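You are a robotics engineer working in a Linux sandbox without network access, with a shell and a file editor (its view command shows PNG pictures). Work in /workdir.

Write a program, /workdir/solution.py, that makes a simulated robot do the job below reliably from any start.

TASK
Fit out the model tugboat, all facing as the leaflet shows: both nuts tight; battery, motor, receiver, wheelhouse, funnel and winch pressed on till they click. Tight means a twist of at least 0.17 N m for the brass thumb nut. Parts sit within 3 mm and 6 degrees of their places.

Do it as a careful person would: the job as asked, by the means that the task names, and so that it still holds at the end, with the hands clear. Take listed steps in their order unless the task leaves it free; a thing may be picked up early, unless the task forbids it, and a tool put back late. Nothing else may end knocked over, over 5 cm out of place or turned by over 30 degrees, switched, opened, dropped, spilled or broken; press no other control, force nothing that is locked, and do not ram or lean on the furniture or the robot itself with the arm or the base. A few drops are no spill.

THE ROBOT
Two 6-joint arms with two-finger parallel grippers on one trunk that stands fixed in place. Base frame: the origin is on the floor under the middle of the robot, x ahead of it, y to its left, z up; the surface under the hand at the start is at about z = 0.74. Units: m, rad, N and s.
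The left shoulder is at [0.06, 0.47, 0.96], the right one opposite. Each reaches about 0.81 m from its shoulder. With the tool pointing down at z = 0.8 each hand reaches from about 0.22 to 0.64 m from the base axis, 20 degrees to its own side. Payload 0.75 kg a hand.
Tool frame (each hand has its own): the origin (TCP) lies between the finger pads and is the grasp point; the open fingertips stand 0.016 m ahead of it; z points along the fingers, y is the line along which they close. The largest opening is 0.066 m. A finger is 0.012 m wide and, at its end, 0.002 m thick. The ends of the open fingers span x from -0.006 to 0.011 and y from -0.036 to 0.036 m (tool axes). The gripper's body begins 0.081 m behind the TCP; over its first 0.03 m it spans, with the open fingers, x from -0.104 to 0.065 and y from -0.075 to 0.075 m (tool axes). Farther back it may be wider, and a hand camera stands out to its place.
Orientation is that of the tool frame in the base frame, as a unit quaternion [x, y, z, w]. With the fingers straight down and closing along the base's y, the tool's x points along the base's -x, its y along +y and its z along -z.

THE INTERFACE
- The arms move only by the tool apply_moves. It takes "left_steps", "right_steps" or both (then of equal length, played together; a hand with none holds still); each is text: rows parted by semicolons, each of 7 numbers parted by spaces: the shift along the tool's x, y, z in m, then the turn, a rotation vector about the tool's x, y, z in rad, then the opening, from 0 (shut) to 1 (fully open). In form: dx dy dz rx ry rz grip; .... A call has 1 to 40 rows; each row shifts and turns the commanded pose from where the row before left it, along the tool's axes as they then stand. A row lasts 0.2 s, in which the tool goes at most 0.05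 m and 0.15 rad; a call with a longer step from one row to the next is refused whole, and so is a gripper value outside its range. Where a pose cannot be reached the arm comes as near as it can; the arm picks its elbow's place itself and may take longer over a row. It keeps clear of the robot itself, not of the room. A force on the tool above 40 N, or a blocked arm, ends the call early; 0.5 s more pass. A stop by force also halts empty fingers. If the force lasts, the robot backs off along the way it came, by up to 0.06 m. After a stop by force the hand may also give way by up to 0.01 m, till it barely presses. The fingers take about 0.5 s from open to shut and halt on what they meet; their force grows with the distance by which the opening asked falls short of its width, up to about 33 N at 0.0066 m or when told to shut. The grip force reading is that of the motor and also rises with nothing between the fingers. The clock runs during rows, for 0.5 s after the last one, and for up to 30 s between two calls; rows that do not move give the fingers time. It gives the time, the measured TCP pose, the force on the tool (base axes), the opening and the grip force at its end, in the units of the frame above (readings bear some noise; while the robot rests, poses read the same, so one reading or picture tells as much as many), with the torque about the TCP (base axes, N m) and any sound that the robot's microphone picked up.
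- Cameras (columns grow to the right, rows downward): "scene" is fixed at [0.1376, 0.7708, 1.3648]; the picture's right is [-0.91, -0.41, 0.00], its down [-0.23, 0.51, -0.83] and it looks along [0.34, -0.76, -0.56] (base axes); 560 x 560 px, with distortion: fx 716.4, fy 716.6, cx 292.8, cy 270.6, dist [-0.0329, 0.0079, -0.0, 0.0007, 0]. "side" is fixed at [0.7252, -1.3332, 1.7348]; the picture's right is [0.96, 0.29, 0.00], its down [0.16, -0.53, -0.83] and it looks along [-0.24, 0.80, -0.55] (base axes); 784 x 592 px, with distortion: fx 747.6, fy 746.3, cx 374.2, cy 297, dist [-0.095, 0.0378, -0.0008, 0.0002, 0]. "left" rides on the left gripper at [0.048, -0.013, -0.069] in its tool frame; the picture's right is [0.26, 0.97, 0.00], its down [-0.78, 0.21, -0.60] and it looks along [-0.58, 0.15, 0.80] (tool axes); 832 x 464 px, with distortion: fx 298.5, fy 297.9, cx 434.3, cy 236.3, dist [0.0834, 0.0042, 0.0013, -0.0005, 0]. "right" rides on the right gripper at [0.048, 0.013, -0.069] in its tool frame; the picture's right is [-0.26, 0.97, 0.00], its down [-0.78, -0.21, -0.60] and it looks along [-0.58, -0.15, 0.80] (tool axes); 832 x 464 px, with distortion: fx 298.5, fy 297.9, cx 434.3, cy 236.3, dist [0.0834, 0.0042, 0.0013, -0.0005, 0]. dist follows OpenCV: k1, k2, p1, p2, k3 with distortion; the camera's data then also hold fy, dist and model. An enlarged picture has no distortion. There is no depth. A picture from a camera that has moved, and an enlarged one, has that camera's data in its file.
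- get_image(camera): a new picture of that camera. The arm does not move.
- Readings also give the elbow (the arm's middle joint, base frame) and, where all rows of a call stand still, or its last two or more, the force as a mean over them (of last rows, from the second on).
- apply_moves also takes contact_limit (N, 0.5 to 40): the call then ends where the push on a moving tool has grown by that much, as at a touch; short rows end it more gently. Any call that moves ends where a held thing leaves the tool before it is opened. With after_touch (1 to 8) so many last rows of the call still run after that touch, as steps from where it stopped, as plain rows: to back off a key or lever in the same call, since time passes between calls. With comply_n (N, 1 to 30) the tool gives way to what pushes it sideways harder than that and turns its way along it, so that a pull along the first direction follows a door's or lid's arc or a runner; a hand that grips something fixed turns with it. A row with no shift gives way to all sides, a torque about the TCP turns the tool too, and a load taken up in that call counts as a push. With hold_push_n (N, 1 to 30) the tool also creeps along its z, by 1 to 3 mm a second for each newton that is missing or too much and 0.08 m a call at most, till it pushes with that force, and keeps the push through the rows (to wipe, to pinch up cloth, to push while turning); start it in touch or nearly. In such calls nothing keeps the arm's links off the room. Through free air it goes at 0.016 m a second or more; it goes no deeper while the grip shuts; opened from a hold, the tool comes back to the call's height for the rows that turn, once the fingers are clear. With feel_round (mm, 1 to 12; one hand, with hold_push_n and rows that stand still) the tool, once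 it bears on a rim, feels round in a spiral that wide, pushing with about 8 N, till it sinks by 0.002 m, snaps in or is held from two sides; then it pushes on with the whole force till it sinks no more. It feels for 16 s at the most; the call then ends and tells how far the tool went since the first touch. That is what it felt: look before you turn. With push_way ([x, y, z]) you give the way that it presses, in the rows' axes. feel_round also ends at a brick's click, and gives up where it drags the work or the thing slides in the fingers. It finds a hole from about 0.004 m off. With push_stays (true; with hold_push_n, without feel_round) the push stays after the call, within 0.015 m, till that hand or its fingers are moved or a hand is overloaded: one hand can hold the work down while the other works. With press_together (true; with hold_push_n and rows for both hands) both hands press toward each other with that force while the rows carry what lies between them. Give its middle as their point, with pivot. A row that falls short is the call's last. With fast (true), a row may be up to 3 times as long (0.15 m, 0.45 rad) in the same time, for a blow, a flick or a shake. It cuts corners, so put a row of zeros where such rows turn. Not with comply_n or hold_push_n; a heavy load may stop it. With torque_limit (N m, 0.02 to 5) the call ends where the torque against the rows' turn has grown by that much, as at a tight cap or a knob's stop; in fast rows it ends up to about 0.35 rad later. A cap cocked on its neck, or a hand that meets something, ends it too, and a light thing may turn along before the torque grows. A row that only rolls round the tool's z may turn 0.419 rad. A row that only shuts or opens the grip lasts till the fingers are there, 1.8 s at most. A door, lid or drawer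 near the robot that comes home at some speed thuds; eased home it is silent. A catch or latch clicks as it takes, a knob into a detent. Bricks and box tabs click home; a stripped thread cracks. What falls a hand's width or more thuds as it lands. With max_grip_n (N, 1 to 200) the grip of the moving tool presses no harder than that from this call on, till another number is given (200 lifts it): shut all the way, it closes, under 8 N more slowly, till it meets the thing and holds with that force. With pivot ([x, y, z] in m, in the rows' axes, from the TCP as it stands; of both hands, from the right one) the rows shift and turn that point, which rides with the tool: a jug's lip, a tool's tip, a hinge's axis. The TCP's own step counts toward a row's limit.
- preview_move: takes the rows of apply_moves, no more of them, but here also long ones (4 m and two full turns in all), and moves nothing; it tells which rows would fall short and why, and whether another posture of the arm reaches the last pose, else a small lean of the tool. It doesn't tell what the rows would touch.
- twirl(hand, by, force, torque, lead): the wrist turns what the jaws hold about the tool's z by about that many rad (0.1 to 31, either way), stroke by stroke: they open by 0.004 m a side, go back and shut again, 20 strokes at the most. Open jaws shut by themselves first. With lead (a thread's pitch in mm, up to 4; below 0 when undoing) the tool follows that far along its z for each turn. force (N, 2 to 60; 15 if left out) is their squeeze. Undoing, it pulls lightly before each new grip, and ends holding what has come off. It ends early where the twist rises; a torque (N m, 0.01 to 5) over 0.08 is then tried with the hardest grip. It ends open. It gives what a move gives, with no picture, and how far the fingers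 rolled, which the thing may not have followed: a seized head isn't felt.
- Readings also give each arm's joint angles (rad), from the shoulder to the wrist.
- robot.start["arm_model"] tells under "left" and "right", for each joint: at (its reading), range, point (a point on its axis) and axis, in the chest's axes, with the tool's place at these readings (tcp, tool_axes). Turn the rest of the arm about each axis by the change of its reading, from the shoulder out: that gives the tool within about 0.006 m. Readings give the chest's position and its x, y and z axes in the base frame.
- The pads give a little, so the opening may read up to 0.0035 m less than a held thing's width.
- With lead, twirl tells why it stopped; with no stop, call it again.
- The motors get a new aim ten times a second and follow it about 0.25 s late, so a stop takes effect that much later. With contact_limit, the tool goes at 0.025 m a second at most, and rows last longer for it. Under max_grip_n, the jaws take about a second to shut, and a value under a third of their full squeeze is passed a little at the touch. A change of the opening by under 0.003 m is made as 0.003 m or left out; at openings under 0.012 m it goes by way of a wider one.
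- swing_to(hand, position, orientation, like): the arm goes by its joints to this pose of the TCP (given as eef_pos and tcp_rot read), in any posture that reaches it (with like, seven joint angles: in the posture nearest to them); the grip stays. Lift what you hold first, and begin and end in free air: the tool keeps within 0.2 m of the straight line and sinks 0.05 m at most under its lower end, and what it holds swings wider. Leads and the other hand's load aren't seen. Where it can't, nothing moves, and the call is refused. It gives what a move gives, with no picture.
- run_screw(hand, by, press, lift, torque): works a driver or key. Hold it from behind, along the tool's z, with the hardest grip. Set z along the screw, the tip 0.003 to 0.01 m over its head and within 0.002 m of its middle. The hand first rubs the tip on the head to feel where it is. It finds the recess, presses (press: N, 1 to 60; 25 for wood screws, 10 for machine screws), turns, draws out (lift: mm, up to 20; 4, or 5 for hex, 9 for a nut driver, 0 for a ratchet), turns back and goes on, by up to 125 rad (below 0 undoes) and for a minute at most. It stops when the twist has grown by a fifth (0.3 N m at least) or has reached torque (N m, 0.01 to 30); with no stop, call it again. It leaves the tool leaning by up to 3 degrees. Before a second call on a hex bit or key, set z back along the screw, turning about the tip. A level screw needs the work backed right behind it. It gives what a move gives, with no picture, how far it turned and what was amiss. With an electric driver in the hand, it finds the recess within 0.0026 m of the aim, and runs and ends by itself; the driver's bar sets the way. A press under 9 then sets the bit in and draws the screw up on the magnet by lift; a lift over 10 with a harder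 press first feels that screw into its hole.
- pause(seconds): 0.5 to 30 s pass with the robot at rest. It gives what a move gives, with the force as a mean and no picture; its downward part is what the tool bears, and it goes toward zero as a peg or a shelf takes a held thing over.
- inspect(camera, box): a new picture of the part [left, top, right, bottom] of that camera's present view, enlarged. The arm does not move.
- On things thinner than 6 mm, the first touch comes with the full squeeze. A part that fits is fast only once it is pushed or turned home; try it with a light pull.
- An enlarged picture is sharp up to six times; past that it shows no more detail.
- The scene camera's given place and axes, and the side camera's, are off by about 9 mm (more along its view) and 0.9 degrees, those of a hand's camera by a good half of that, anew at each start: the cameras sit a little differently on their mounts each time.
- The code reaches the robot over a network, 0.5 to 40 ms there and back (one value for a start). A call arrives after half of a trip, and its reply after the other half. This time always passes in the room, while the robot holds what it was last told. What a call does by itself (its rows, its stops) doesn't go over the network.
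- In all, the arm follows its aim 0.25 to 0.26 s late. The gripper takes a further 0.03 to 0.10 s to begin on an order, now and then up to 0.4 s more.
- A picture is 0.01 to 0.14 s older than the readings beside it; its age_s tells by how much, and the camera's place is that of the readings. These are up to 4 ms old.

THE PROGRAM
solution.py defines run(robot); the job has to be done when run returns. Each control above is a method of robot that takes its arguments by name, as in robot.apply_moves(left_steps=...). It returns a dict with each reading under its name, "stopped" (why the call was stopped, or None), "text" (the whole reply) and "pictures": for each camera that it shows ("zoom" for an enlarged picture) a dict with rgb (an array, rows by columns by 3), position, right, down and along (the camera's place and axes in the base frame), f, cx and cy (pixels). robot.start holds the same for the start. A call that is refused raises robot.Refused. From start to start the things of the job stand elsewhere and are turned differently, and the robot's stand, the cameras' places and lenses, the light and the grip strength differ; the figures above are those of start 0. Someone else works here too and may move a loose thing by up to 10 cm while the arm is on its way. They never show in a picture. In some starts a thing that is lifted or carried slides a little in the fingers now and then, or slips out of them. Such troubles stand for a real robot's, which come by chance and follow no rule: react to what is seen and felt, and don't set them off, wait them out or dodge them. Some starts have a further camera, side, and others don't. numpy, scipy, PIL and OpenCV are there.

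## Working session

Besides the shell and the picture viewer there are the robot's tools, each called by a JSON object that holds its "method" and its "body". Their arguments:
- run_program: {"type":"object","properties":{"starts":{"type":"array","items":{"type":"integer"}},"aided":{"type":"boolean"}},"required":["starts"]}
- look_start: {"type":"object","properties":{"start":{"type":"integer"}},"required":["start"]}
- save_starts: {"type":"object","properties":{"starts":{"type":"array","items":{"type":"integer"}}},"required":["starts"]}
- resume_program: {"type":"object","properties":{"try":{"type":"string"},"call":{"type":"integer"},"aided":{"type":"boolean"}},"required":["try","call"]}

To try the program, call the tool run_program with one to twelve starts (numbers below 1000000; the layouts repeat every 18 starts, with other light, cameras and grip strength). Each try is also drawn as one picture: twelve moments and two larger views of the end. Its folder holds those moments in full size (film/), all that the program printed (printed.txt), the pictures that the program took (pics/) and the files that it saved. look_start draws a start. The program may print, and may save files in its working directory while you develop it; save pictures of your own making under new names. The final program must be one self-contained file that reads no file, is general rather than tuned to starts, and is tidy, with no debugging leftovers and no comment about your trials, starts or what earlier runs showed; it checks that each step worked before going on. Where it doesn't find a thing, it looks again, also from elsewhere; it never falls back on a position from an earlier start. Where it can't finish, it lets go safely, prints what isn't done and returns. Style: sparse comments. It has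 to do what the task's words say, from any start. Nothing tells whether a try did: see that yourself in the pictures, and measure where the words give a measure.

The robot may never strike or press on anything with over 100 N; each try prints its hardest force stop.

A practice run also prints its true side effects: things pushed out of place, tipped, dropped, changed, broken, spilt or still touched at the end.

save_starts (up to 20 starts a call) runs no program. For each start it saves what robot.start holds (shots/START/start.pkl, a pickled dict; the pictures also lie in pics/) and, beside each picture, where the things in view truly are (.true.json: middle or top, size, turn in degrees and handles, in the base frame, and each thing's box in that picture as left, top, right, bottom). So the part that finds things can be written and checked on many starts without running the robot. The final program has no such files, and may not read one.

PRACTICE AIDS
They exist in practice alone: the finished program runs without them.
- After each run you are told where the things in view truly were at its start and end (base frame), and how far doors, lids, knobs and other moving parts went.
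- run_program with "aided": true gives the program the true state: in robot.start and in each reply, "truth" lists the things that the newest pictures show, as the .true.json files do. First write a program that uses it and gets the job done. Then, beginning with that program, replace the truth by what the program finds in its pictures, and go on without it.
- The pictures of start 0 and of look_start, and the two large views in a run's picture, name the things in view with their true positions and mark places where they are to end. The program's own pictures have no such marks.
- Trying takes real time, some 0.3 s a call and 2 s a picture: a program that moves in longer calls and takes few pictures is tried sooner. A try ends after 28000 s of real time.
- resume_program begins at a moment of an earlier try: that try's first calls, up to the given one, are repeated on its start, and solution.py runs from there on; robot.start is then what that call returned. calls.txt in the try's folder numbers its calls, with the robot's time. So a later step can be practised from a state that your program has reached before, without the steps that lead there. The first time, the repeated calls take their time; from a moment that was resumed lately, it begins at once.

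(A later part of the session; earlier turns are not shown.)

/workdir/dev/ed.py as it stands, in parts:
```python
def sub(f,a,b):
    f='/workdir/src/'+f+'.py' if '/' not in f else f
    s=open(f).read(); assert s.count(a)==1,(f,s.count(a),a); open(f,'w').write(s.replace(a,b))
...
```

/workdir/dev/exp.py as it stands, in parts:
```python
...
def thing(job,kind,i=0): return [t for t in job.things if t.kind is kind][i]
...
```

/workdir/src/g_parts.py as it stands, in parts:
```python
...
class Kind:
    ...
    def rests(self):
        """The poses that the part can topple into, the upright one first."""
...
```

```bash
cd /workdir && cat src/l_hands.py
```

```text
# ---------------------------------------------------------------- taking and placing

NUDGED = spread(4, 4, 0.7, 0.2, 0.2, 1.5)
GRIPPED = spread(0.7, 0.7, 0.2, 0.6, 0.6, 1)
SLID = spread(3, 3, 3, 5, 5, 5)
SEATED = spread(1.5, 1.5, 1.5, 2, 2, 2)
ON_STUD = spread(0.6, 0.6, 3, 0.5, 0.5, 0.1)
AROUND = level(np.indices((16, 16)).reshape(2, -1).T - 7.5, 0) * 2 * MM
TWIST = 0.25


def overlap(thing, tool):
    """How far the fingertips reach down past a thing's top."""
    return thing.top - apply(tool, TIP)[2] + 5 * MM * abs(tool[2, 0])


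class Hands(Scene):
    def planner(self, thing):
        return Planner(self.arms, self.table, thing, self.others(thing))

    def move_boat(self, T):
        for thing in self.things:
            if thing.seat is not None:
                thing.T = T @ thing.seat

    def see_boat(self, view, cov=NUDGED):
        self.move_boat(laid(self.hull.T))
        base = self.hull if self.deck.seat is None else self.deck
        found = self.locate(view, base, cov)
        if found.support < 0.4:
            raise Lost(self.hull)
        self.move_boat(camera(view) @ found.T @ inv(base.seat))

    def see_after_knock(self):
        self.see_boat(self.look_at(raised(self.hull.T, RIM_Z * MM)[:3, 3]), NUDGED * 4)
        if self.deck.seat is None:
            self.see_lying(self.look_at(self.deck.middle), self.deck)

    def see_lying(self, view, thing):
        if thing.seat is not None:
            return self.see_boat(view)
        if thing.kind is DECK:
            thing.T = rested(thing.T)
            found = self.locate(view, thing, NUDGED if thing.T[2, 3] < TABLE + MM else PERCHED)
            sure, T = found.support > 0.35, camera(view) @ found.T
        else:
            find_ground(view, self.others())
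            score, T = self.seek(thing, [view], thing.middle + AROUND, 12 if thing.fallen else 3)
            sure = score > (0.5 if thing.fallen else 0.4)
        if not sure:
            thing.missed += (thing.middle,)
            raise Lost(thing)
        thing.T = T

    def find_part(self, thing, views, spot, radius):
        others = self.others(thing)
        for view in views:
            find_ground(view, others)
        P = plan_grid(CELL)
        share, seen = clutter_map(views, others)
        boat = clearance([self.hull, self.deck], P + UP * 2 * MM) < 0.02
        odd = (share > 0.55) & (seen > 0.02) & (clearance(others, P + UP * 2 * MM) > 4 * MM)
        spots = P[(boat | broad(odd, 0.009)) & (norm(P - spot) < radius) & (self.table.edge > 0) & (self.table.other > 0)]
        for _ in range(2 if len(spots) else 0):
            score, T = self.seek(thing, views, spots, 14)
            if score < 0.5:
                break
            spot, close = apply(T, thing.kind.middle), []
            for _ in range(2):
                close.append(self.look_at(spot, close, enlarged=True))
            score, T = self.seek(thing, close, spot + AROUND, 14)
            show(self, close[-1], 'close', [Thing(thing.kind, T)], 1)
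            if score > 0.62:
                return T
            thing.missed += (spot,)

    def find_boat(self, thing, views):
        """The pose of the hull or the loose deck; a fallen deck may lie on the hull."""
        base = self.deck if self.deck.seat is not None else thing
        pattern, height = (DECK_PATTERN, PLATE_Z) if base is self.deck else (HULL_PATTERN, RIM_Z)
        feet = [base.seat[2, 3]] if base.seat is not None else [0, 0.04, 0.088] if base.fallen else [0]
        found, view, _ = max((self.search(base.kind, pattern, views, height * MM, foot) for foot in feet),
                             key=lambda result: result[0].support)
        log('again', found.support, found.count)
        if found.support > 0.45:
            return camera(view) @ found.T @ inv(np.eye(4) if base.seat is None else base.seat)

    def find_again(self, thing):
        """Looks for a thing round the place where it was last known, then over the whole table."""
        spot, views = laid(thing.T)[:3, 3], []
        for radius in (0.11, 0.2, 1.0):
            if radius < 1:
                for _ in range(2):
                    views.append(self.look_at(spot, views))
            else:
                views += self.survey()
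                self.look_behind_hull(views)
            T = self.find_part(thing, views, spot, radius) if thing.kind in SMALL else self.find_boat(thing, views)
            if T is not None:
                thing.T, thing.lost = T, False
                return self.move_boat(self.hull.T)
        raise Stuck(f'the {thing.kind.name} is not to be found')

    def see_held(self, view):
        """Measures how the held part sits in the fingers."""
        arm, thing = view.arm, view.arm.held
        mount = arm.calibration.mount
        firm, slid = (settle(thing.model, [view], inv(mount) @ grip, cov, self.in_sight(view, thing))
                      for grip, cov in ((arm.first_grip, GRIPPED), (arm.grip, SLID)))
        log('held', thing.kind.name, round(firm.support, 2), firm.count, fm(gap(arm.first_grip, mount @ firm.T)), 'slid', round(slid.support, 2), slid.count, fm(gap(arm.first_grip, mount @ slid.T)))
        arm.grip = mount @ firm.T
        if slid.support > firm.support + 0.07:
            arm.grip = arm.first_grip = mount @ slid.T
        thing.T = arm.T @ arm.grip

    def approach(self, arm, thing, grasp):
        """Hovers over a thing; False if it turns out to lie otherwise than was planned for."""
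        self.use(arm)
        planned, goal = thing.T, levelled(thing.T @ grasp.T)
        self.attempt = thing, (arm, goal)
        over, lifts = raised(goal, overlap(thing, goal) + 25 * MM), np.arange(0, 0.1, 0.01)
        arm.opening = min(grasp.opening + 16 * MM, FULL_OPEN)
        tight = self.planner(thing).room(np.array([raised(over, lift) for lift in lifts]), arm.opening) < 8 * MM
        extra = (lifts[tight] + 0.01).max(initial=0)
        arm.travel(raised(over, extra))
        if extra:
            arm.opening = grasp.opening
            arm.lower(over, grasp.point, 2 * MM, extra)
        view = arm.picture()
        self.see_lying(view, thing)
        show(self, view, 'lying', [thing])
        thing.T = min(thing.T @ thing.kind.turns, key=lambda T: norm(gap(planned, T)[3:]))
        off = gap(planned, thing.T)
        return norm(off[:3]) < 9 * MM and norm(off[3:]) < 14 * DEG

    def take(self, arm, thing, grasp, planner):
        goal, wide = levelled(thing.T @ grasp.T), min(grasp.opening + 8 * MM, FULL_OPEN)
        arm.opening = wide if planner.room(goal[None], wide)[0] > 3 * MM else grasp.opening
        arm.lower(goal, grasp.point, 1.8 * MM, overlap(thing, goal))
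        if (goal - arm.T)[2, 3] > 2 * MM:
            arm.rise(0.01)
            arm.lower(goal, grasp.point, 1.8 * MM)
        there = norm(((goal - arm.T) @ grasp.point)[:3, 3]) < 8 * MM
        if there:
            arm.open(0)
        log('shut', arm.width, grasp.width, fm(gap(goal, arm.T)))
        if not there or abs(arm.width + MM - grasp.width) > 3.5 * MM:
            empty = arm.width < 3 * MM and thing.kind in SMALL
            arm.open(grasp.opening)
            arm.rise(0.05)
            if empty:
                thing.missed += (thing.middle,)
                raise Lost(thing)
            raise Trouble(f'the fingers missed the {thing.kind.name}')
        grip = inv(arm.T) @ thing.T
        R = turn_onto(grip[:3, :3] @ grasp.square[:3, 1], (0, 1, 0)) @ grip[:3, :3]
        arm.grip = arm.first_grip = pose(R, apply(grip, grasp.contact) * [1, 0, 1] - R @ grasp.contact)
        arm.held, arm.grasp = thing, grasp
        thing.fallen = thing.tumbled or thing.ungauged
        if thing.kind is not DECK or thing.T[2, 3] < TABLE + 0.01:
            thing.home = thing.T

    def gauge(self, arm):
        """Tells by its width how the bar in the fingers lies."""
        bar, broad_side_up = arm.held, arm.width > 14.2 * MM
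        self.let_go(arm)
        bar.T, bar.fallen = bar.T @ BAR.rests[ON_SIDE * broad_side_up], False

    def lift(self, arm):
        arm.rise(0.03)
        view = arm.picture()
        self.see_held(view)
        show(self, view, 'held', [arm.held])

    def carry(self, arm, T):
        arm.travel(T @ inv(arm.grip), functools.partial(self.planner(arm.held).heights, arm), 0.022)

    def let_go(self, arm):
        arm.held.T, arm.held = arm.T @ arm.grip, None
        arm.open(arm.grasp.width + 2 * GAP)
        arm.rise(0.05)

    def set_down(self, arm, T):
        self.carry(arm, raised(T, 0.025))
        arm.lower(raised(T, 2 * MM) @ inv(arm.grip), arm.grip, 3 * MM)
        arm.push(2, rest=4)
        log('set', fm(gap(T, arm.T @ arm.grip)), arm.force)
        thing = arm.held
        self.let_go(arm)
        thing.give, thing.missed = 0.0, ()
        if thing.kind in SMALL:
            rest, T = thing.settled()
            thing.T = T @ thing.kind.rests[rest]

    def drag(self, arm, way):
        """Slides the boat over the table, easing the hull's weight or bearing down on the loose-lying deck."""
        start, by_deck = arm.T, arm.held is self.deck
        if not by_deck:
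            arm.play([arm.unstick()], rest=0)
        for share in np.minimum(np.arange(1, norm(way) / 0.025 + 4) * 0.025 / norm(way), 1):
            left = (shift(*way * share) @ start - arm.T)[:3, 3] * [1, 1, 0.5]
            log('   drag', np.round(left / MM, 1), arm.force)
            if arm.halted or left @ way < 6 * MM * norm(way) and share == 1:
                break
            aims = line(arm.aim, shift(*left * (0.7 if share == 1 else 1)) @ arm.aim, 0.006)
            arm.push(3, aims) if by_deck else arm.play(aims)
        T = laid(arm.T @ arm.grip @ inv(arm.held.seat))
        for thing in self.things:
            if thing.middle[2] > TABLE + FLOOR_Z * MM:
                thing.T = T @ inv(self.hull.T) @ thing.T
        self.move_boat(T)

    def hover(self, arm, seat):
        """Carries the held part to just over its seat, and measures both."""
        kind = arm.held.kind
        heights = [kind.depth + 14 * MM]
        if seat[2, 3] < RIM_Z * MM:
            heights.insert(0, (STUD_TOP + 10) * MM - seat[2, 3])
        for height in heights:
            if height is heights[0]:
                self.carry(arm, raised(self.hull.T @ seat, height))
            else:
                arm.descend(raised(self.hull.T @ seat, height) @ inv(arm.grip))
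            view = arm.picture()
            self.see_held(view)
            if kind is not DECK:
                self.see_boat(view)
            show(self, view, 'hover', [arm.held, self.hull if self.deck.seat is None else self.deck])

    def insert(self, arm, seat):
        """Sets the held part onto its seat, feeling for it if need be; tells whether it sank in."""
        kind, goal = arm.held.kind, self.hull.T @ seat

        def on_rim():
            log('at', fm(gap(goal, arm.held.T)), arm.force)
            return gap(goal, arm.held.T)[2] > kind.perch + min((kind.depth - kind.perch) / 2, 4 * MM) and not arm.snapped

        arm.snapped = False
        arm.lower(raised(goal, kind.depth + 2 * MM) @ inv(arm.grip), arm.grip, 0.6 * MM)
        on_rim()
        arm.push(3, rest=5)
        if on_rim() or arm.held.tries:
            arm.push(5, feel_round=4)
        return not on_rim()

    def press(self, arm, forces=(14, 22, 27)):
        for force in forces:
            if not arm.snapped:
                arm.push(force, rest=6)
                log('pressed', force, np.round(arm.T[:3, 3] / MM, 1), arm.force)
        arm.push(2, rest=5)

    def press_from_above(self, thing):
        """Presses a part home with the shut fingertips."""
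        arm = thing.arm
        goal = pose(self.hull.T[:3, :3] @ thing.tool[:3, :3], apply(thing.T, thing.kind.crown)) @ shift(*-TIP)
        arm.opening, arm.snapped = 0, False
        arm.travel(raised(goal, 0.025), lambda way: 0)
        arm.lower(raised(goal, 3 * MM), shift(*TIP), 1.5 * MM)
        self.press(arm, (4, 14, 22, 27, 30))
        arm.rise(0.05)
        arm.open(0.04)

    def grip_nut(self, nut, roll):
        """Takes a new grip on a nut on its stud; tells how high it stands."""
        arm = nut.arm
        arm.open(0.034)
        if arm.T[2, 3] < nut.T[2, 3] + 0.022:
            arm.rise(0.012)
        arm.roll(roll - arm.q[5])
        view = arm.picture()
        self.see_boat(view)
        nut.T = raised(nut.T, 4 * MM)
        found = self.locate(view, nut, ON_STUD)
        seat = self.hull.T @ nut.seat
        height = np.clip(gap(seat, camera(view) @ found.T)[2], 0, NUT.depth)
        nut.T = raised(seat, height)
        arm.lower(plumb(arm.T, apply(nut.T, UP * (TIP[2] + 8 * MM))), np.eye(4), 1.4 * MM)
        arm.open(0)
        log('nut', round(height / MM, 1), 'width', arm.width, np.round(apply(inv(arm.T), seat[:3, 3]) / MM, 1))
        if abs(arm.width - 0.024) > 2 * MM:
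            gone = arm.width < 0.02 and found.support < 0.3
            arm.open(0.034)
            if gone:
                nut.seat, nut.started = None, False
                raise Lost(nut)
            raise Trouble('the fingers missed the thumb nut')
        return height

    def tighten(self, nut):
        """Runs a nut down stroke by stroke. The last turns are short, as slipping pads walk off it."""
        arm, snug = nut.arm, False
        for _ in range(20):
            height = self.grip_nut(nut, np.clip(arm.q[5], -2.3, 2.3) if snug else -2.77)
            if not snug:
                snug = not arm.roll(5.55, torque_limit=0.13)
                continue
            arm.roll(0.4, torque_limit=TWIST)
            twist = -np.dot(arm.reply[arm.side + '_torque'], arm.read[:3, 2])
            log('TIGHT', arm.reply['stopped'], round(twist, 3))
            snug = twist > 0.09
            if 'torque' in str(arm.reply['stopped']) or twist > TWIST:
                nut.done, snug = height < 3.5 * MM, False
                if nut.done:
                    break
                arm.roll(-2.7 - arm.q[5])
        arm.open(0.034)
        arm.rise(0.05)

    def inspect_seat(self, view, thing):
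        """Whether the part lies as one that is set in should."""
        if thing.kind is not DECK:
            self.see_boat(view)
        seat = thing.T = raised(self.hull.T @ thing.seat, thing.kind.perch)
        snug, free = (self.locate(view, thing, cov) for cov in (STILL / 4, SEATED))
        thing.T = camera(view) @ free.T
        show(self, view, 'seated', [thing, self.hull])
        off = gap(seat, thing.T)
        near = norm(off[:3]) < 3 * MM and norm(off[3:]) < 6 * DEG
        return free.support > 0.25 and (near or snug.support > free.support - 0.05)
```

```bash
cd /workdir && cat src/j_plan.py
```

```text
# ---------------------------------------------------------------- grasps and ways

GAP = 4 * MM
PLATFORM_X, PLATFORM_Z = 0.168, 0.845
SKEWS = np.array([0, -10, 10, -20, 20, -30, 30]) * DEG
TILTS = np.r_[-45:46:5, -42.5, 42.5, -47.5, 47.5] * DEG
DETOUR = 4.0
YAWS = np.array([flat((0, 0, 0), yaw * DEG) for yaw in range(0, 360, 30)])


def laid(T):
    return flat((*T[:2, 3], TABLE), yaw_of(T))


def rested(T):
    """The pose laid flat on the table, unless it is well above it."""
    return laid(T) if T[2, 3] < TABLE + 8 * MM else T


class Stuck(Trouble):
    pass


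class Thing:
    """Its seat is its pose in the hull's axes once it is set in; it is done once it is also fast.
    A lost thing has to be looked for; a fallen one may lie any way up; it was missed where it was sought in vain.
    Give tells how much of the usual margins may be spent on getting at it; shunned are the grasps that went wrong."""

    seat, arm, missed, shunned, give, tries = None, None, (), (), 0.0, 0
    done = started = lost = fallen = False

    def __init__(self, kind, T):
        self.kind, self.model, self.T = kind, kind.model, T

    @property
    def tumbled(self):
        return self.T[2, 2] < np.cos(20 * DEG)

    @property
    def ungauged(self):
        """Only the fingers can tell whether a fallen bar lies on its foot or on its side."""
        return self.kind is BAR and self.fallen and not self.tumbled

    @property
    def rest(self):
        """Which of its kind's rests it is nearest to."""
        return (self.kind.turns[:, None, :3, :3] @ self.kind.rests[:, 2, :3, None])[..., 0].dot(self.T[2, :3]).max(0).argmax()

    def settled(self):
        """The rest that it topples into, and that rest's level pose."""
        R = self.kind.rests[self.rest]
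        T = max(self.T @ self.kind.turns, key=lambda T: T[2, :3] @ R[2, :3])
        return self.rest, rested(T @ inv(R))

    @property
    def top(self):
        return (self.kind.shell @ self.T[2, :3]).max() + self.T[2, 3]

    @property
    def middle(self):
        return apply(self.T, self.kind.middle)


class Grasp:
    """A tool pose in a part's axes. A skewed one turns the part square as the fingers shut."""

    skew = 0

    def __init__(self, kind, T, width, contact, point):
        self.T = self.square = T @ inv(point)
        self.width, self.contact, self.point, self.opening = width, contact, point, width + 2 * GAP
        if kind in SMALL:
            sound = abs(span(kind.model, self.T) - width) < 2.5 * MM
        else:
            sound = kind.model.room(apply(self.T, BODY_POINTS) - UP * 4 * MM).min() > 3 * MM
        self.cost = 0 if sound else np.inf

    def skewed(self, skew):
        other = copy.copy(self)
        other.skew, other.opening = skew, self.width / np.cos(skew) + 18 * MM * abs(np.tan(skew)) + 2 * GAP
        other.cost += (skew / (0.2 if self.width < 0.042 else 0.1)) ** 2 if other.opening <= FULL_OPEN else np.inf
        return other


@functools.cache
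def grasps(kind):
    found = []
    for (way, width, (x, y, z), tip), turn, tilt in itertools.product(kind.grips, (-90, 90), TILTS):
        contact = np.array([x, y, max(z, tip + (z - tip) * np.cos(tilt) + 5 * abs(np.sin(tilt)))]) * MM
        found.append(Grasp(kind, upright(contact, (way + turn) * DEG, tilt), width * MM, contact, shift(*(TIP - UP * (z - tip) * MM))))
    return found


@functools.cache
def turning_grasps(kind):
    """Grasps from all round, for a part that has tumbled."""
    found = []
    for (axis, width, contact), side, tilt in itertools.product(kind.holds, (1, -1), np.arange(0, 360, 5) * DEG):
        y, z = np.eye(3)[axis] * side, np.eye(3)[axis - 1]
        T = pose(np.c_[np.cross(y, z), y, z] @ rot([0, tilt, 0]), np.multiply(contact, MM))
        found.append(Grasp(kind, T, width * MM, T[:3, 3], shift(*(TIP - UP * 2 * MM))))
    return [grasp for grasp in found if grasp.cost == 0]


def swivel(p, angle):
    return flat(p, angle) @ shift(*-p)


def levelled(tools):
    """Tool poses swung about the fingertips till the fingers close on the level."""
    y = tools[..., :3, 1] * [1, 1, 0] + 1e-9
    x = np.cross(y, tools[..., :3, 2]) + 1e-18
    out = tools.copy()
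    out[..., :3, :3] = np.stack([v / norm(v)[..., None] for v in (x, y, np.cross(x, y))], -1)
    out[..., :3, 3] += (tools - out)[..., :3, :3] @ TIP
    return out


class Planner:
    """Weighs the ways of moving one thing among the others."""

    def __init__(self, arms, table, thing, others):
        self.arms, self.table, self.thing, self.kind = arms, table, thing, thing.kind
        self.others = [other for other in others if thing.seat is None or other.seat is None]
        self.turning = thing.tumbled
        self.choice = turning_grasps(self.kind) if self.turning else grasps(self.kind)

    def room(self, tools, opening, load=np.zeros((0, 3)), give=0.0):
        """The least distance of the hand and the points of its load from all else, for each tool pose."""
        points = np.float32(np.vstack([load, hand_points(opening)]))
        P = points @ np.float32(tools[:, :3, :3].transpose(0, 2, 1)) + np.float32(tools[:, None, :3, 3])
        x, y, z = P.transpose(2, 0, 1).copy()
        free = np.minimum(self.table.room(P) + 0.015 * self.thing.give, np.maximum(x - PLATFORM_X, z - PLATFORM_Z))
        least = np.minimum(free.min(1), z[:, -len(BODY_POINTS):].min(1) - TABLE - 6 * MM)
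        least[z.min(1) < TABLE + MM] = -1
        index, x, y, z = np.arange(z.size), x.ravel(), y.ravel(), z.ravel()
        for other in sorted(self.others, key=lambda other: -other.top):
            index = index[z[index] < other.top + 2 * MM]
            (cx, cy), radius = other.T[:2, 3].tolist(), float(other.kind.radius + 25 * MM)
            near = index[np.abs(y[index] - cy) < radius]
            near = near[np.abs(x[near] - cx) < radius]
            sunk = apply(inv(raised(other.T, (1.5 - give / 2) * MM)), P.reshape(-1, 3)[near])
            np.minimum.at(least, near // len(points), np.float32(other.model.room(sunk)))
        return least

    def heights(self, arm, way):
        """How high the hand has to be on a way for it and its load to pass over everything."""
        levels = np.arange(TABLE + 0.02, TRAVEL + 0.03, 0.01)
        tools = np.repeat(way[:, None], len(levels), 1)
        tools[..., 2, 3] = levels - 16 * MM
        free = self.room(arm.chain.within(tools).reshape(-1, 4, 4), arm.width, apply(arm.grip, self.kind.shell))
        needed = np.where(free.reshape(len(way), -1) < 15 * MM, levels + 0.01, TABLE).max(1)
        needed = np.maximum(needed, np.maximum(np.r_[needed[1:], 0], np.r_[0, needed[:-1]]))
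        return np.minimum(np.maximum.accumulate(needed), np.maximum.accumulate(needed[::-1])[::-1])

    def judge(self, arm, choice, poses, give=0.0):
        """The cost of each grasp at each of the thing's poses; infinite where it cannot be had."""
        tools, give = poses[:, None] @ np.array([grasp.T for grasp in choice]), max(give, self.thing.give)
        askew, tilt = np.abs(tools[..., 2, 1]), np.arccos(np.clip(-tools[..., 2, 2], -1, 1))
        cost = np.array([grasp.cost for grasp in choice]) + (tilt / 0.6) ** 2 + (askew / 0.25) ** 2
        cost[(askew > 0.7) | (tilt > 1.05)] = np.inf
        openings = np.array([grasp.opening for grasp in choice])
        for opening in set(openings):
            which = tuple(np.argwhere(np.isfinite(cost) & (openings == opening)).T)
            T = levelled(tools[which])
            extra = 3 * np.exp(-np.maximum(arm.chain.slack(T), 0) / 0.02)
            extra[~(arm.chain.allows(T, give) & arm.chain.allows(raised(T, 0.05), give))] = np.inf
            left = np.flatnonzero(np.isfinite(extra))
            for k in range(0, len(left), 200):
                free = self.room(T[left[k:k + 200]], opening - give * MM, give=give)
                extra[left[k:k + 200]] += np.where(free > 0, 4 * np.exp(-np.abs(free) / 0.004), np.inf)
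            cost[which] += extra
        return cost

    def judge_seat(self, arm, choice, seat, give=0.0):
        """Parts are best pressed on straight from above, and nuts can only be turned so."""
        tilt = np.arccos(np.clip([-(seat @ grasp.T)[2, 2] for grasp in choice], -1, 1))
        return self.judge(arm, choice, seat @ self.kind.turns, give) + (tilt / (0.1 if self.kind is NUT else 0.2)) ** 2

    def spare(self, P):
        """How much bare table is left round each set of points."""
        return np.min([clearance(self.others, P), self.table.room(P), self.table.at(self.table.edge, P) + self.kind.radius / 8], (0, 2))

    def footprints(self, poses):
        corner, grid = self.thing.model.relief
        cells = np.argwhere(grid[::4, ::4, 1] < 2 * MM) * 4
        return level(corner[:2] + cells * MM, 2 * MM) @ poses[:, :3, :3].transpose(0, 2, 1) + poses[:, None, :3, 3]

    def stands(self, apart):
        """Level poses on the freest stretches of the table, by place and yaw."""
        P = plan_grid(0.012).reshape(-1, 3)
        P = P[(P[:, 0] > 0.235) & (P[:, 0] < 0.62) & (np.abs(P[:, 1]) < 0.42) & (self.table.at(self.table.edge, P) > 0.06)]
        rings = (np.vstack([circle(UP * 2 * MM, r * share) for share in (0.4, 1)]) for r in self.kind.radius + np.array([0, 0.024, 0.048]))
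        spare = np.array([self.spare(P[:, None] + ring).clip(0, 0.024) for ring in rings])
        places = []
        for i in np.argsort(-spare.sum(0)):
            if spare[0, i] > 9 * MM and all(norm(P[i] - p) > apart for p in places):
                places.append(P[i])
        return np.array([flat(p) @ YAWS for p in places]).reshape(-1, len(YAWS), 4, 4)

    def weigh(self, poses):
        self.poses = poses.reshape(-1, 4, 4)
        self.cost = np.array([self.judge(arm, self.choice, self.poses) for arm in self.arms])

    def onward(self):
        """For each arm and grasp: the least cost of setting the thing down, and of all that is left to do then."""
        return (self.cost + self.left[:, None]).min(1, initial=np.inf)

    def picks(self):
        """The cost of taking the thing as it lies, by arm, square grasp, skew and turn."""
        skews = SKEWS if self.kind in SMALL and (self.turning or not self.kind.round) else SKEWS[:1]
        cost = np.array([[self.judge(arm, [grasp.skewed(skew) for grasp in self.choice],
                                     swivel(self.thing.middle, skew) @ self.thing.T @ self.kind.turns)
                          for skew in skews] for arm in self.arms])
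        tools = (self.thing.T @ self.kind.turns)[:, None] @ np.array([grasp.T for grasp in self.choice])
        for arm, tool in self.thing.shunned:
            cost[self.arms.index(arm)] += 2 * np.exp(-((tools - tool)[..., :3, :3] ** 2).sum((2, 3)) / 0.16)
        return cost.transpose(0, 3, 1, 2)

    def choose(self, picks, onward):
        total = picks + onward[:, :, None, None]
        arm, grasp, skew, turn = np.unravel_index(total.argmin(), total.shape)
        if np.isinf(total.min()):
            raise Stuck(f'no grasp on the {self.kind.name} leads on')
        T = self.thing.T = self.thing.T @ self.kind.turns[turn]
        self.chosen, chosen = grasp, self.choice[grasp].skewed(SKEWS[skew])
        chosen.T = inv(T) @ swivel(self.thing.middle, chosen.skew) @ T @ chosen.square
        log('plan', self.kind.name, self.arms[arm].side, 'w', round(chosen.width / MM), 'tilt', round(np.arcsin((T @ chosen.T)[2, 0]) / DEG), 'skew', round(chosen.skew / DEG), 'cost', round(picks[arm, grasp, skew, turn], 1), round(onward[arm, grasp], 1))
        return self.arms[arm], chosen

    def toward(self, seat):
        """The arm and grasp with which to begin the way to a seat, if need be by way of stands on the table."""
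        if self.turning:
            return self.toward_upright()
        picks = self.picks()
        onward = direct = np.array([self.judge_seat(arm, self.choice, seat).min(0) for arm in self.arms])
        if self.thing.ungauged:
            onward = direct = np.tile([0 if grasp.width < 0.02 else np.inf for grasp in self.choice], (2, 1))
        self.weigh(np.zeros((0, 4, 4)))
        self.left = np.zeros(0)
        roundabout = (picks.min((2, 3)) + direct).min() > picks.min() + direct.min() + DETOUR
        if self.kind in SMALL and (roundabout or self.thing.fallen):
            self.weigh(self.stands(0.034))
            for _ in range(3):
                left = (self.cost + onward[:, None]).min((0, 2)).reshape(-1, len(YAWS))
                self.left = DETOUR + (np.repeat(left.min(1), len(YAWS)) if self.kind.round else left.ravel())
                onward = np.minimum(direct, self.onward())
        return self.choose(picks, onward)

    def toward_upright(self):
        """The same for the way back onto the part's foot, a quarter turn at a time. It may be let go leaning a little."""
        rests = [R for R in self.kind.rests if R[2, 2] > self.thing.T[2, 2] - 0.3]
        for lean in np.array([(1, 0, 0), (-1, 0, 0), (0, 1, 0), (0, -1, 0)]) * 12 * DEG:
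            rests.append(pose(rot(lean), -UP * (self.kind.shell @ rot(lean)[2]).min()))
        self.weigh(self.stands(0.09)[:8, :, None] @ np.array(rests))
        up, height = self.poses[:, 2, 2], np.ptp(self.poses[:, 2, :3] @ self.kind.shell.T, axis=1)
        self.left = np.where(up > 0.97, 60 * (1 - up), np.inf)
        for _ in range(4):
            self.left = np.where(up > 0.97, self.left, DETOUR + 60 * height + (self.cost + self.onward()[:, None]).min((0, 2)))
        return self.choose(self.picks(), self.onward())

    def next_place(self, arm, seat):
        """Where to put the thing as it now sits in the fingers: a turn on its seat, or else a pose on the table."""
        actual = copy.copy(arm.grasp)
        actual.T, actual.cost, actual.opening = inv(arm.grip), 0, actual.width + 1.5 * GAP
        misfit = np.array([norm(gap(grasp.T, actual.T) * [30, 30, 30, 1, 1, 1]) for grasp in self.choice])
        unfit = self.turning or self.thing.ungauged or misfit.min() > 0.25
        direct = self.judge_seat(arm, [actual], seat, give=1.5)[:, 0] + (np.inf if unfit else 0)
        near = (misfit < misfit.min() + 0.25) | (np.arange(len(misfit)) == self.chosen)
        detour = self.cost[self.arms.index(arm)] + self.left[:, None] + np.where(near, 20 * (misfit - misfit.min()), np.inf)
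        log('onward', round(direct.min(), 1), round(detour.min(initial=np.inf), 1), round(misfit.min(), 2))
        if direct.min() < detour.min(initial=np.inf):
            return self.kind.turns[direct.argmin()], None
        if np.isinf(detour).all():
            return None, self.thing.home
        place, grasp = np.unravel_index(detour.argmin(), detour.shape)
        T = self.poses[place] @ self.choice[grasp].T @ arm.grip
        return None, raised(T, TABLE - apply(T, self.kind.shell)[:, 2].min())

    def to_table(self, poses, costs):
        """The arm, grasp and pose for a move to one of the poses."""
        self.weigh(poses)
        self.left = costs
        arm, grasp = self.choose(self.picks(), self.onward())
        return arm, grasp, poses[(self.cost[self.arms.index(arm), :, self.chosen] + costs).argmin()]
```

```bash
cd /workdir/dev && cat > e1.py <<'EOF'
from ed import *
sub('l_hands.py',"""            thing.T = T @ thing.kind.rests[rest]

    def drag""","""            thing.T = T @ thing.kind.rests[rest]
            thing.fallen &= not (thing.kind is BAR and thing.tumbled)

    def drag""")
EOF
cat ed.py; python3 e1.py; cat full.py; cd ..; grep -n "fallen &=" src/*; awk '/drop wheelhouse/,/drop battery/' runs/041_start8/log.txt | grep -v "   lower" | cut -c1-200 | head -50
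```

```text
def sub(f,a,b):
    f='/workdir/src/'+f+'.py' if '/' not in f else f
    s=open(f).read(); assert s.count(a)==1,(f,s.count(a),a); open(f,'w').write(s.replace(a,b))
def cut(f,a,b,new):
    f='/workdir/src/'+f+'.py' if '/' not in f else f
    s=open(f).read(); assert s.count(a)==1,(f,s.count(a),a); i=s.index(a); j=s.index(b,i+len(a)) if b else len(s); open(f,'w').write(s[:i]+new+s[j:])
import sys; sys.path.insert(0,'/workdir/dev')
from harness import *
def run(robot):
    openlog(); job=Job(Proxy(robot)); job.prepare(); save(job,'found')
    try: steps(job,KINDS)
    except Trouble as e: log('GAVE UP',e); print('GAVE UP',e)
    job.withdraw(); log('undone',job.undone(),'t',round(time.time()-T0)); print('undone',job.undone())
===== drop wheelhouse call 74 t 339
plan wheelhouse left w 40 tilt 0 skew 0 cost 0.0 0.0
seek wheelhouse 1.21/0 1.21/0 0.95/0 0.94/0 0.00/0
shut 0.0395 0.04 [ 0.12  1.04  0.65 -0.31  0.26 -0.16]
held wheelhouse 0.75 274 [-0.6   0.29 -0.11 -0.01  0.24 -0.14] slid 0.76 273 [-0.6   0.3  -0.17 -0.    0.31 -0.12]
== checkpoint drop_89 call 89
seek wheelhouse 1.05/85 0.98/86 0.97/85 0.67/0 0.62/162
seek wheelhouse 1.06/86 1.00/86 0.99/86 0.64/85 0.51/0
TRUTH before white wheelhouse [0.345, 0.409, 0.761] tilt 86 yaw 117.0 mine [0.337 0.408 0.761] 86
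plan wheelhouse left w 40 tilt -46 skew 0 cost 1.8 1.4
seek wheelhouse 1.03/86 1.03/86 0.89/86 0.87/86 0.68/86
shut 0.039 0.04 [ 0.66 -0.11  0.41 -0.51  0.05  0.05]
held wheelhouse 0.48 223 [-0.23  0.3   0.01  0.07 -0.08  0.49] slid 0.49 222 [-0.02  0.74  0.04  0.87 -0.47  0.5 ]
onward inf 1.4 0.03
set [-2.17 -0.19  0.13  0.3   0.24 -0.18] [-0.61  0.27  1.13]
TRUTH before white wheelhouse [0.349, 0.409, 0.788] tilt 86 yaw 117.0 mine [0.285 0.377 0.758] 0
plan wheelhouse left w 40 tilt 0 skew 0 cost 0.0 0.0
seek wheelhouse 0.26/85 0.22/0 0.17/85 0.15/85 0.00/0
LOST the wheelhouse is not where it was
seek wheelhouse 0.99/0 0.80/0 0.80/0 0.79/0 0.58/162
seek wheelhouse 1.13/0 0.98/0 0.98/0 0.97/0 0.57/162
TRUTH before white wheelhouse [0.237, 0.437, 0.762] tilt 0 yaw -1.0 mine [0.232 0.437 0.758] 0
plan wheelhouse left w 40 tilt 0 skew 0 cost 0.2 0.0
seek wheelhouse 1.11/0 1.10/0 0.89/0 0.87/0 0.85/0
TRUTH END white wheelhouse [0.237, 0.437, 0.762] tilt 0 yaw -1.0 mine [0.232 0.436 0.758] 0
===== drop battery call 134 t 512Traceback (most recent call last):
  File "/workdir/dev/e1.py", line 2, in <module>
    sub('l_hands.py',"""            thing.T = T @ thing.kind.rests[rest]
    ~~~^^^^^^^^^^^^^^^^^^^^^^^^^^^^^^^^^^^^^^^^^^^^^^^^^^^^^^^^^^^^^^^^^
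    
    
    ...<2 lines>...
    
    
        def drag""")
        ^^^^^^^^^^^^
  File "/workdir/dev/ed.py", line 3, in sub
    s=open(f).read(); assert s.count(a)==1,(f,s.count(a),a); open(f,'w').write(s.replace(a,b))
      ~~~~^^^
FileNotFoundError: [Errno 2] No such file or directory: '/workdir/src/l_hands.py.py'
```

```bash
cd /workdir/dev && sed -i "s/l_hands.py/l_hands/" e1.py && python3 e1.py && cd .. && grep -n "fallen &=" src/* && cp dev/full.py solution.py
```

```text
src/l_hands.py:196:            thing.fallen &= not (thing.kind is BAR and thing.tumbled)
```

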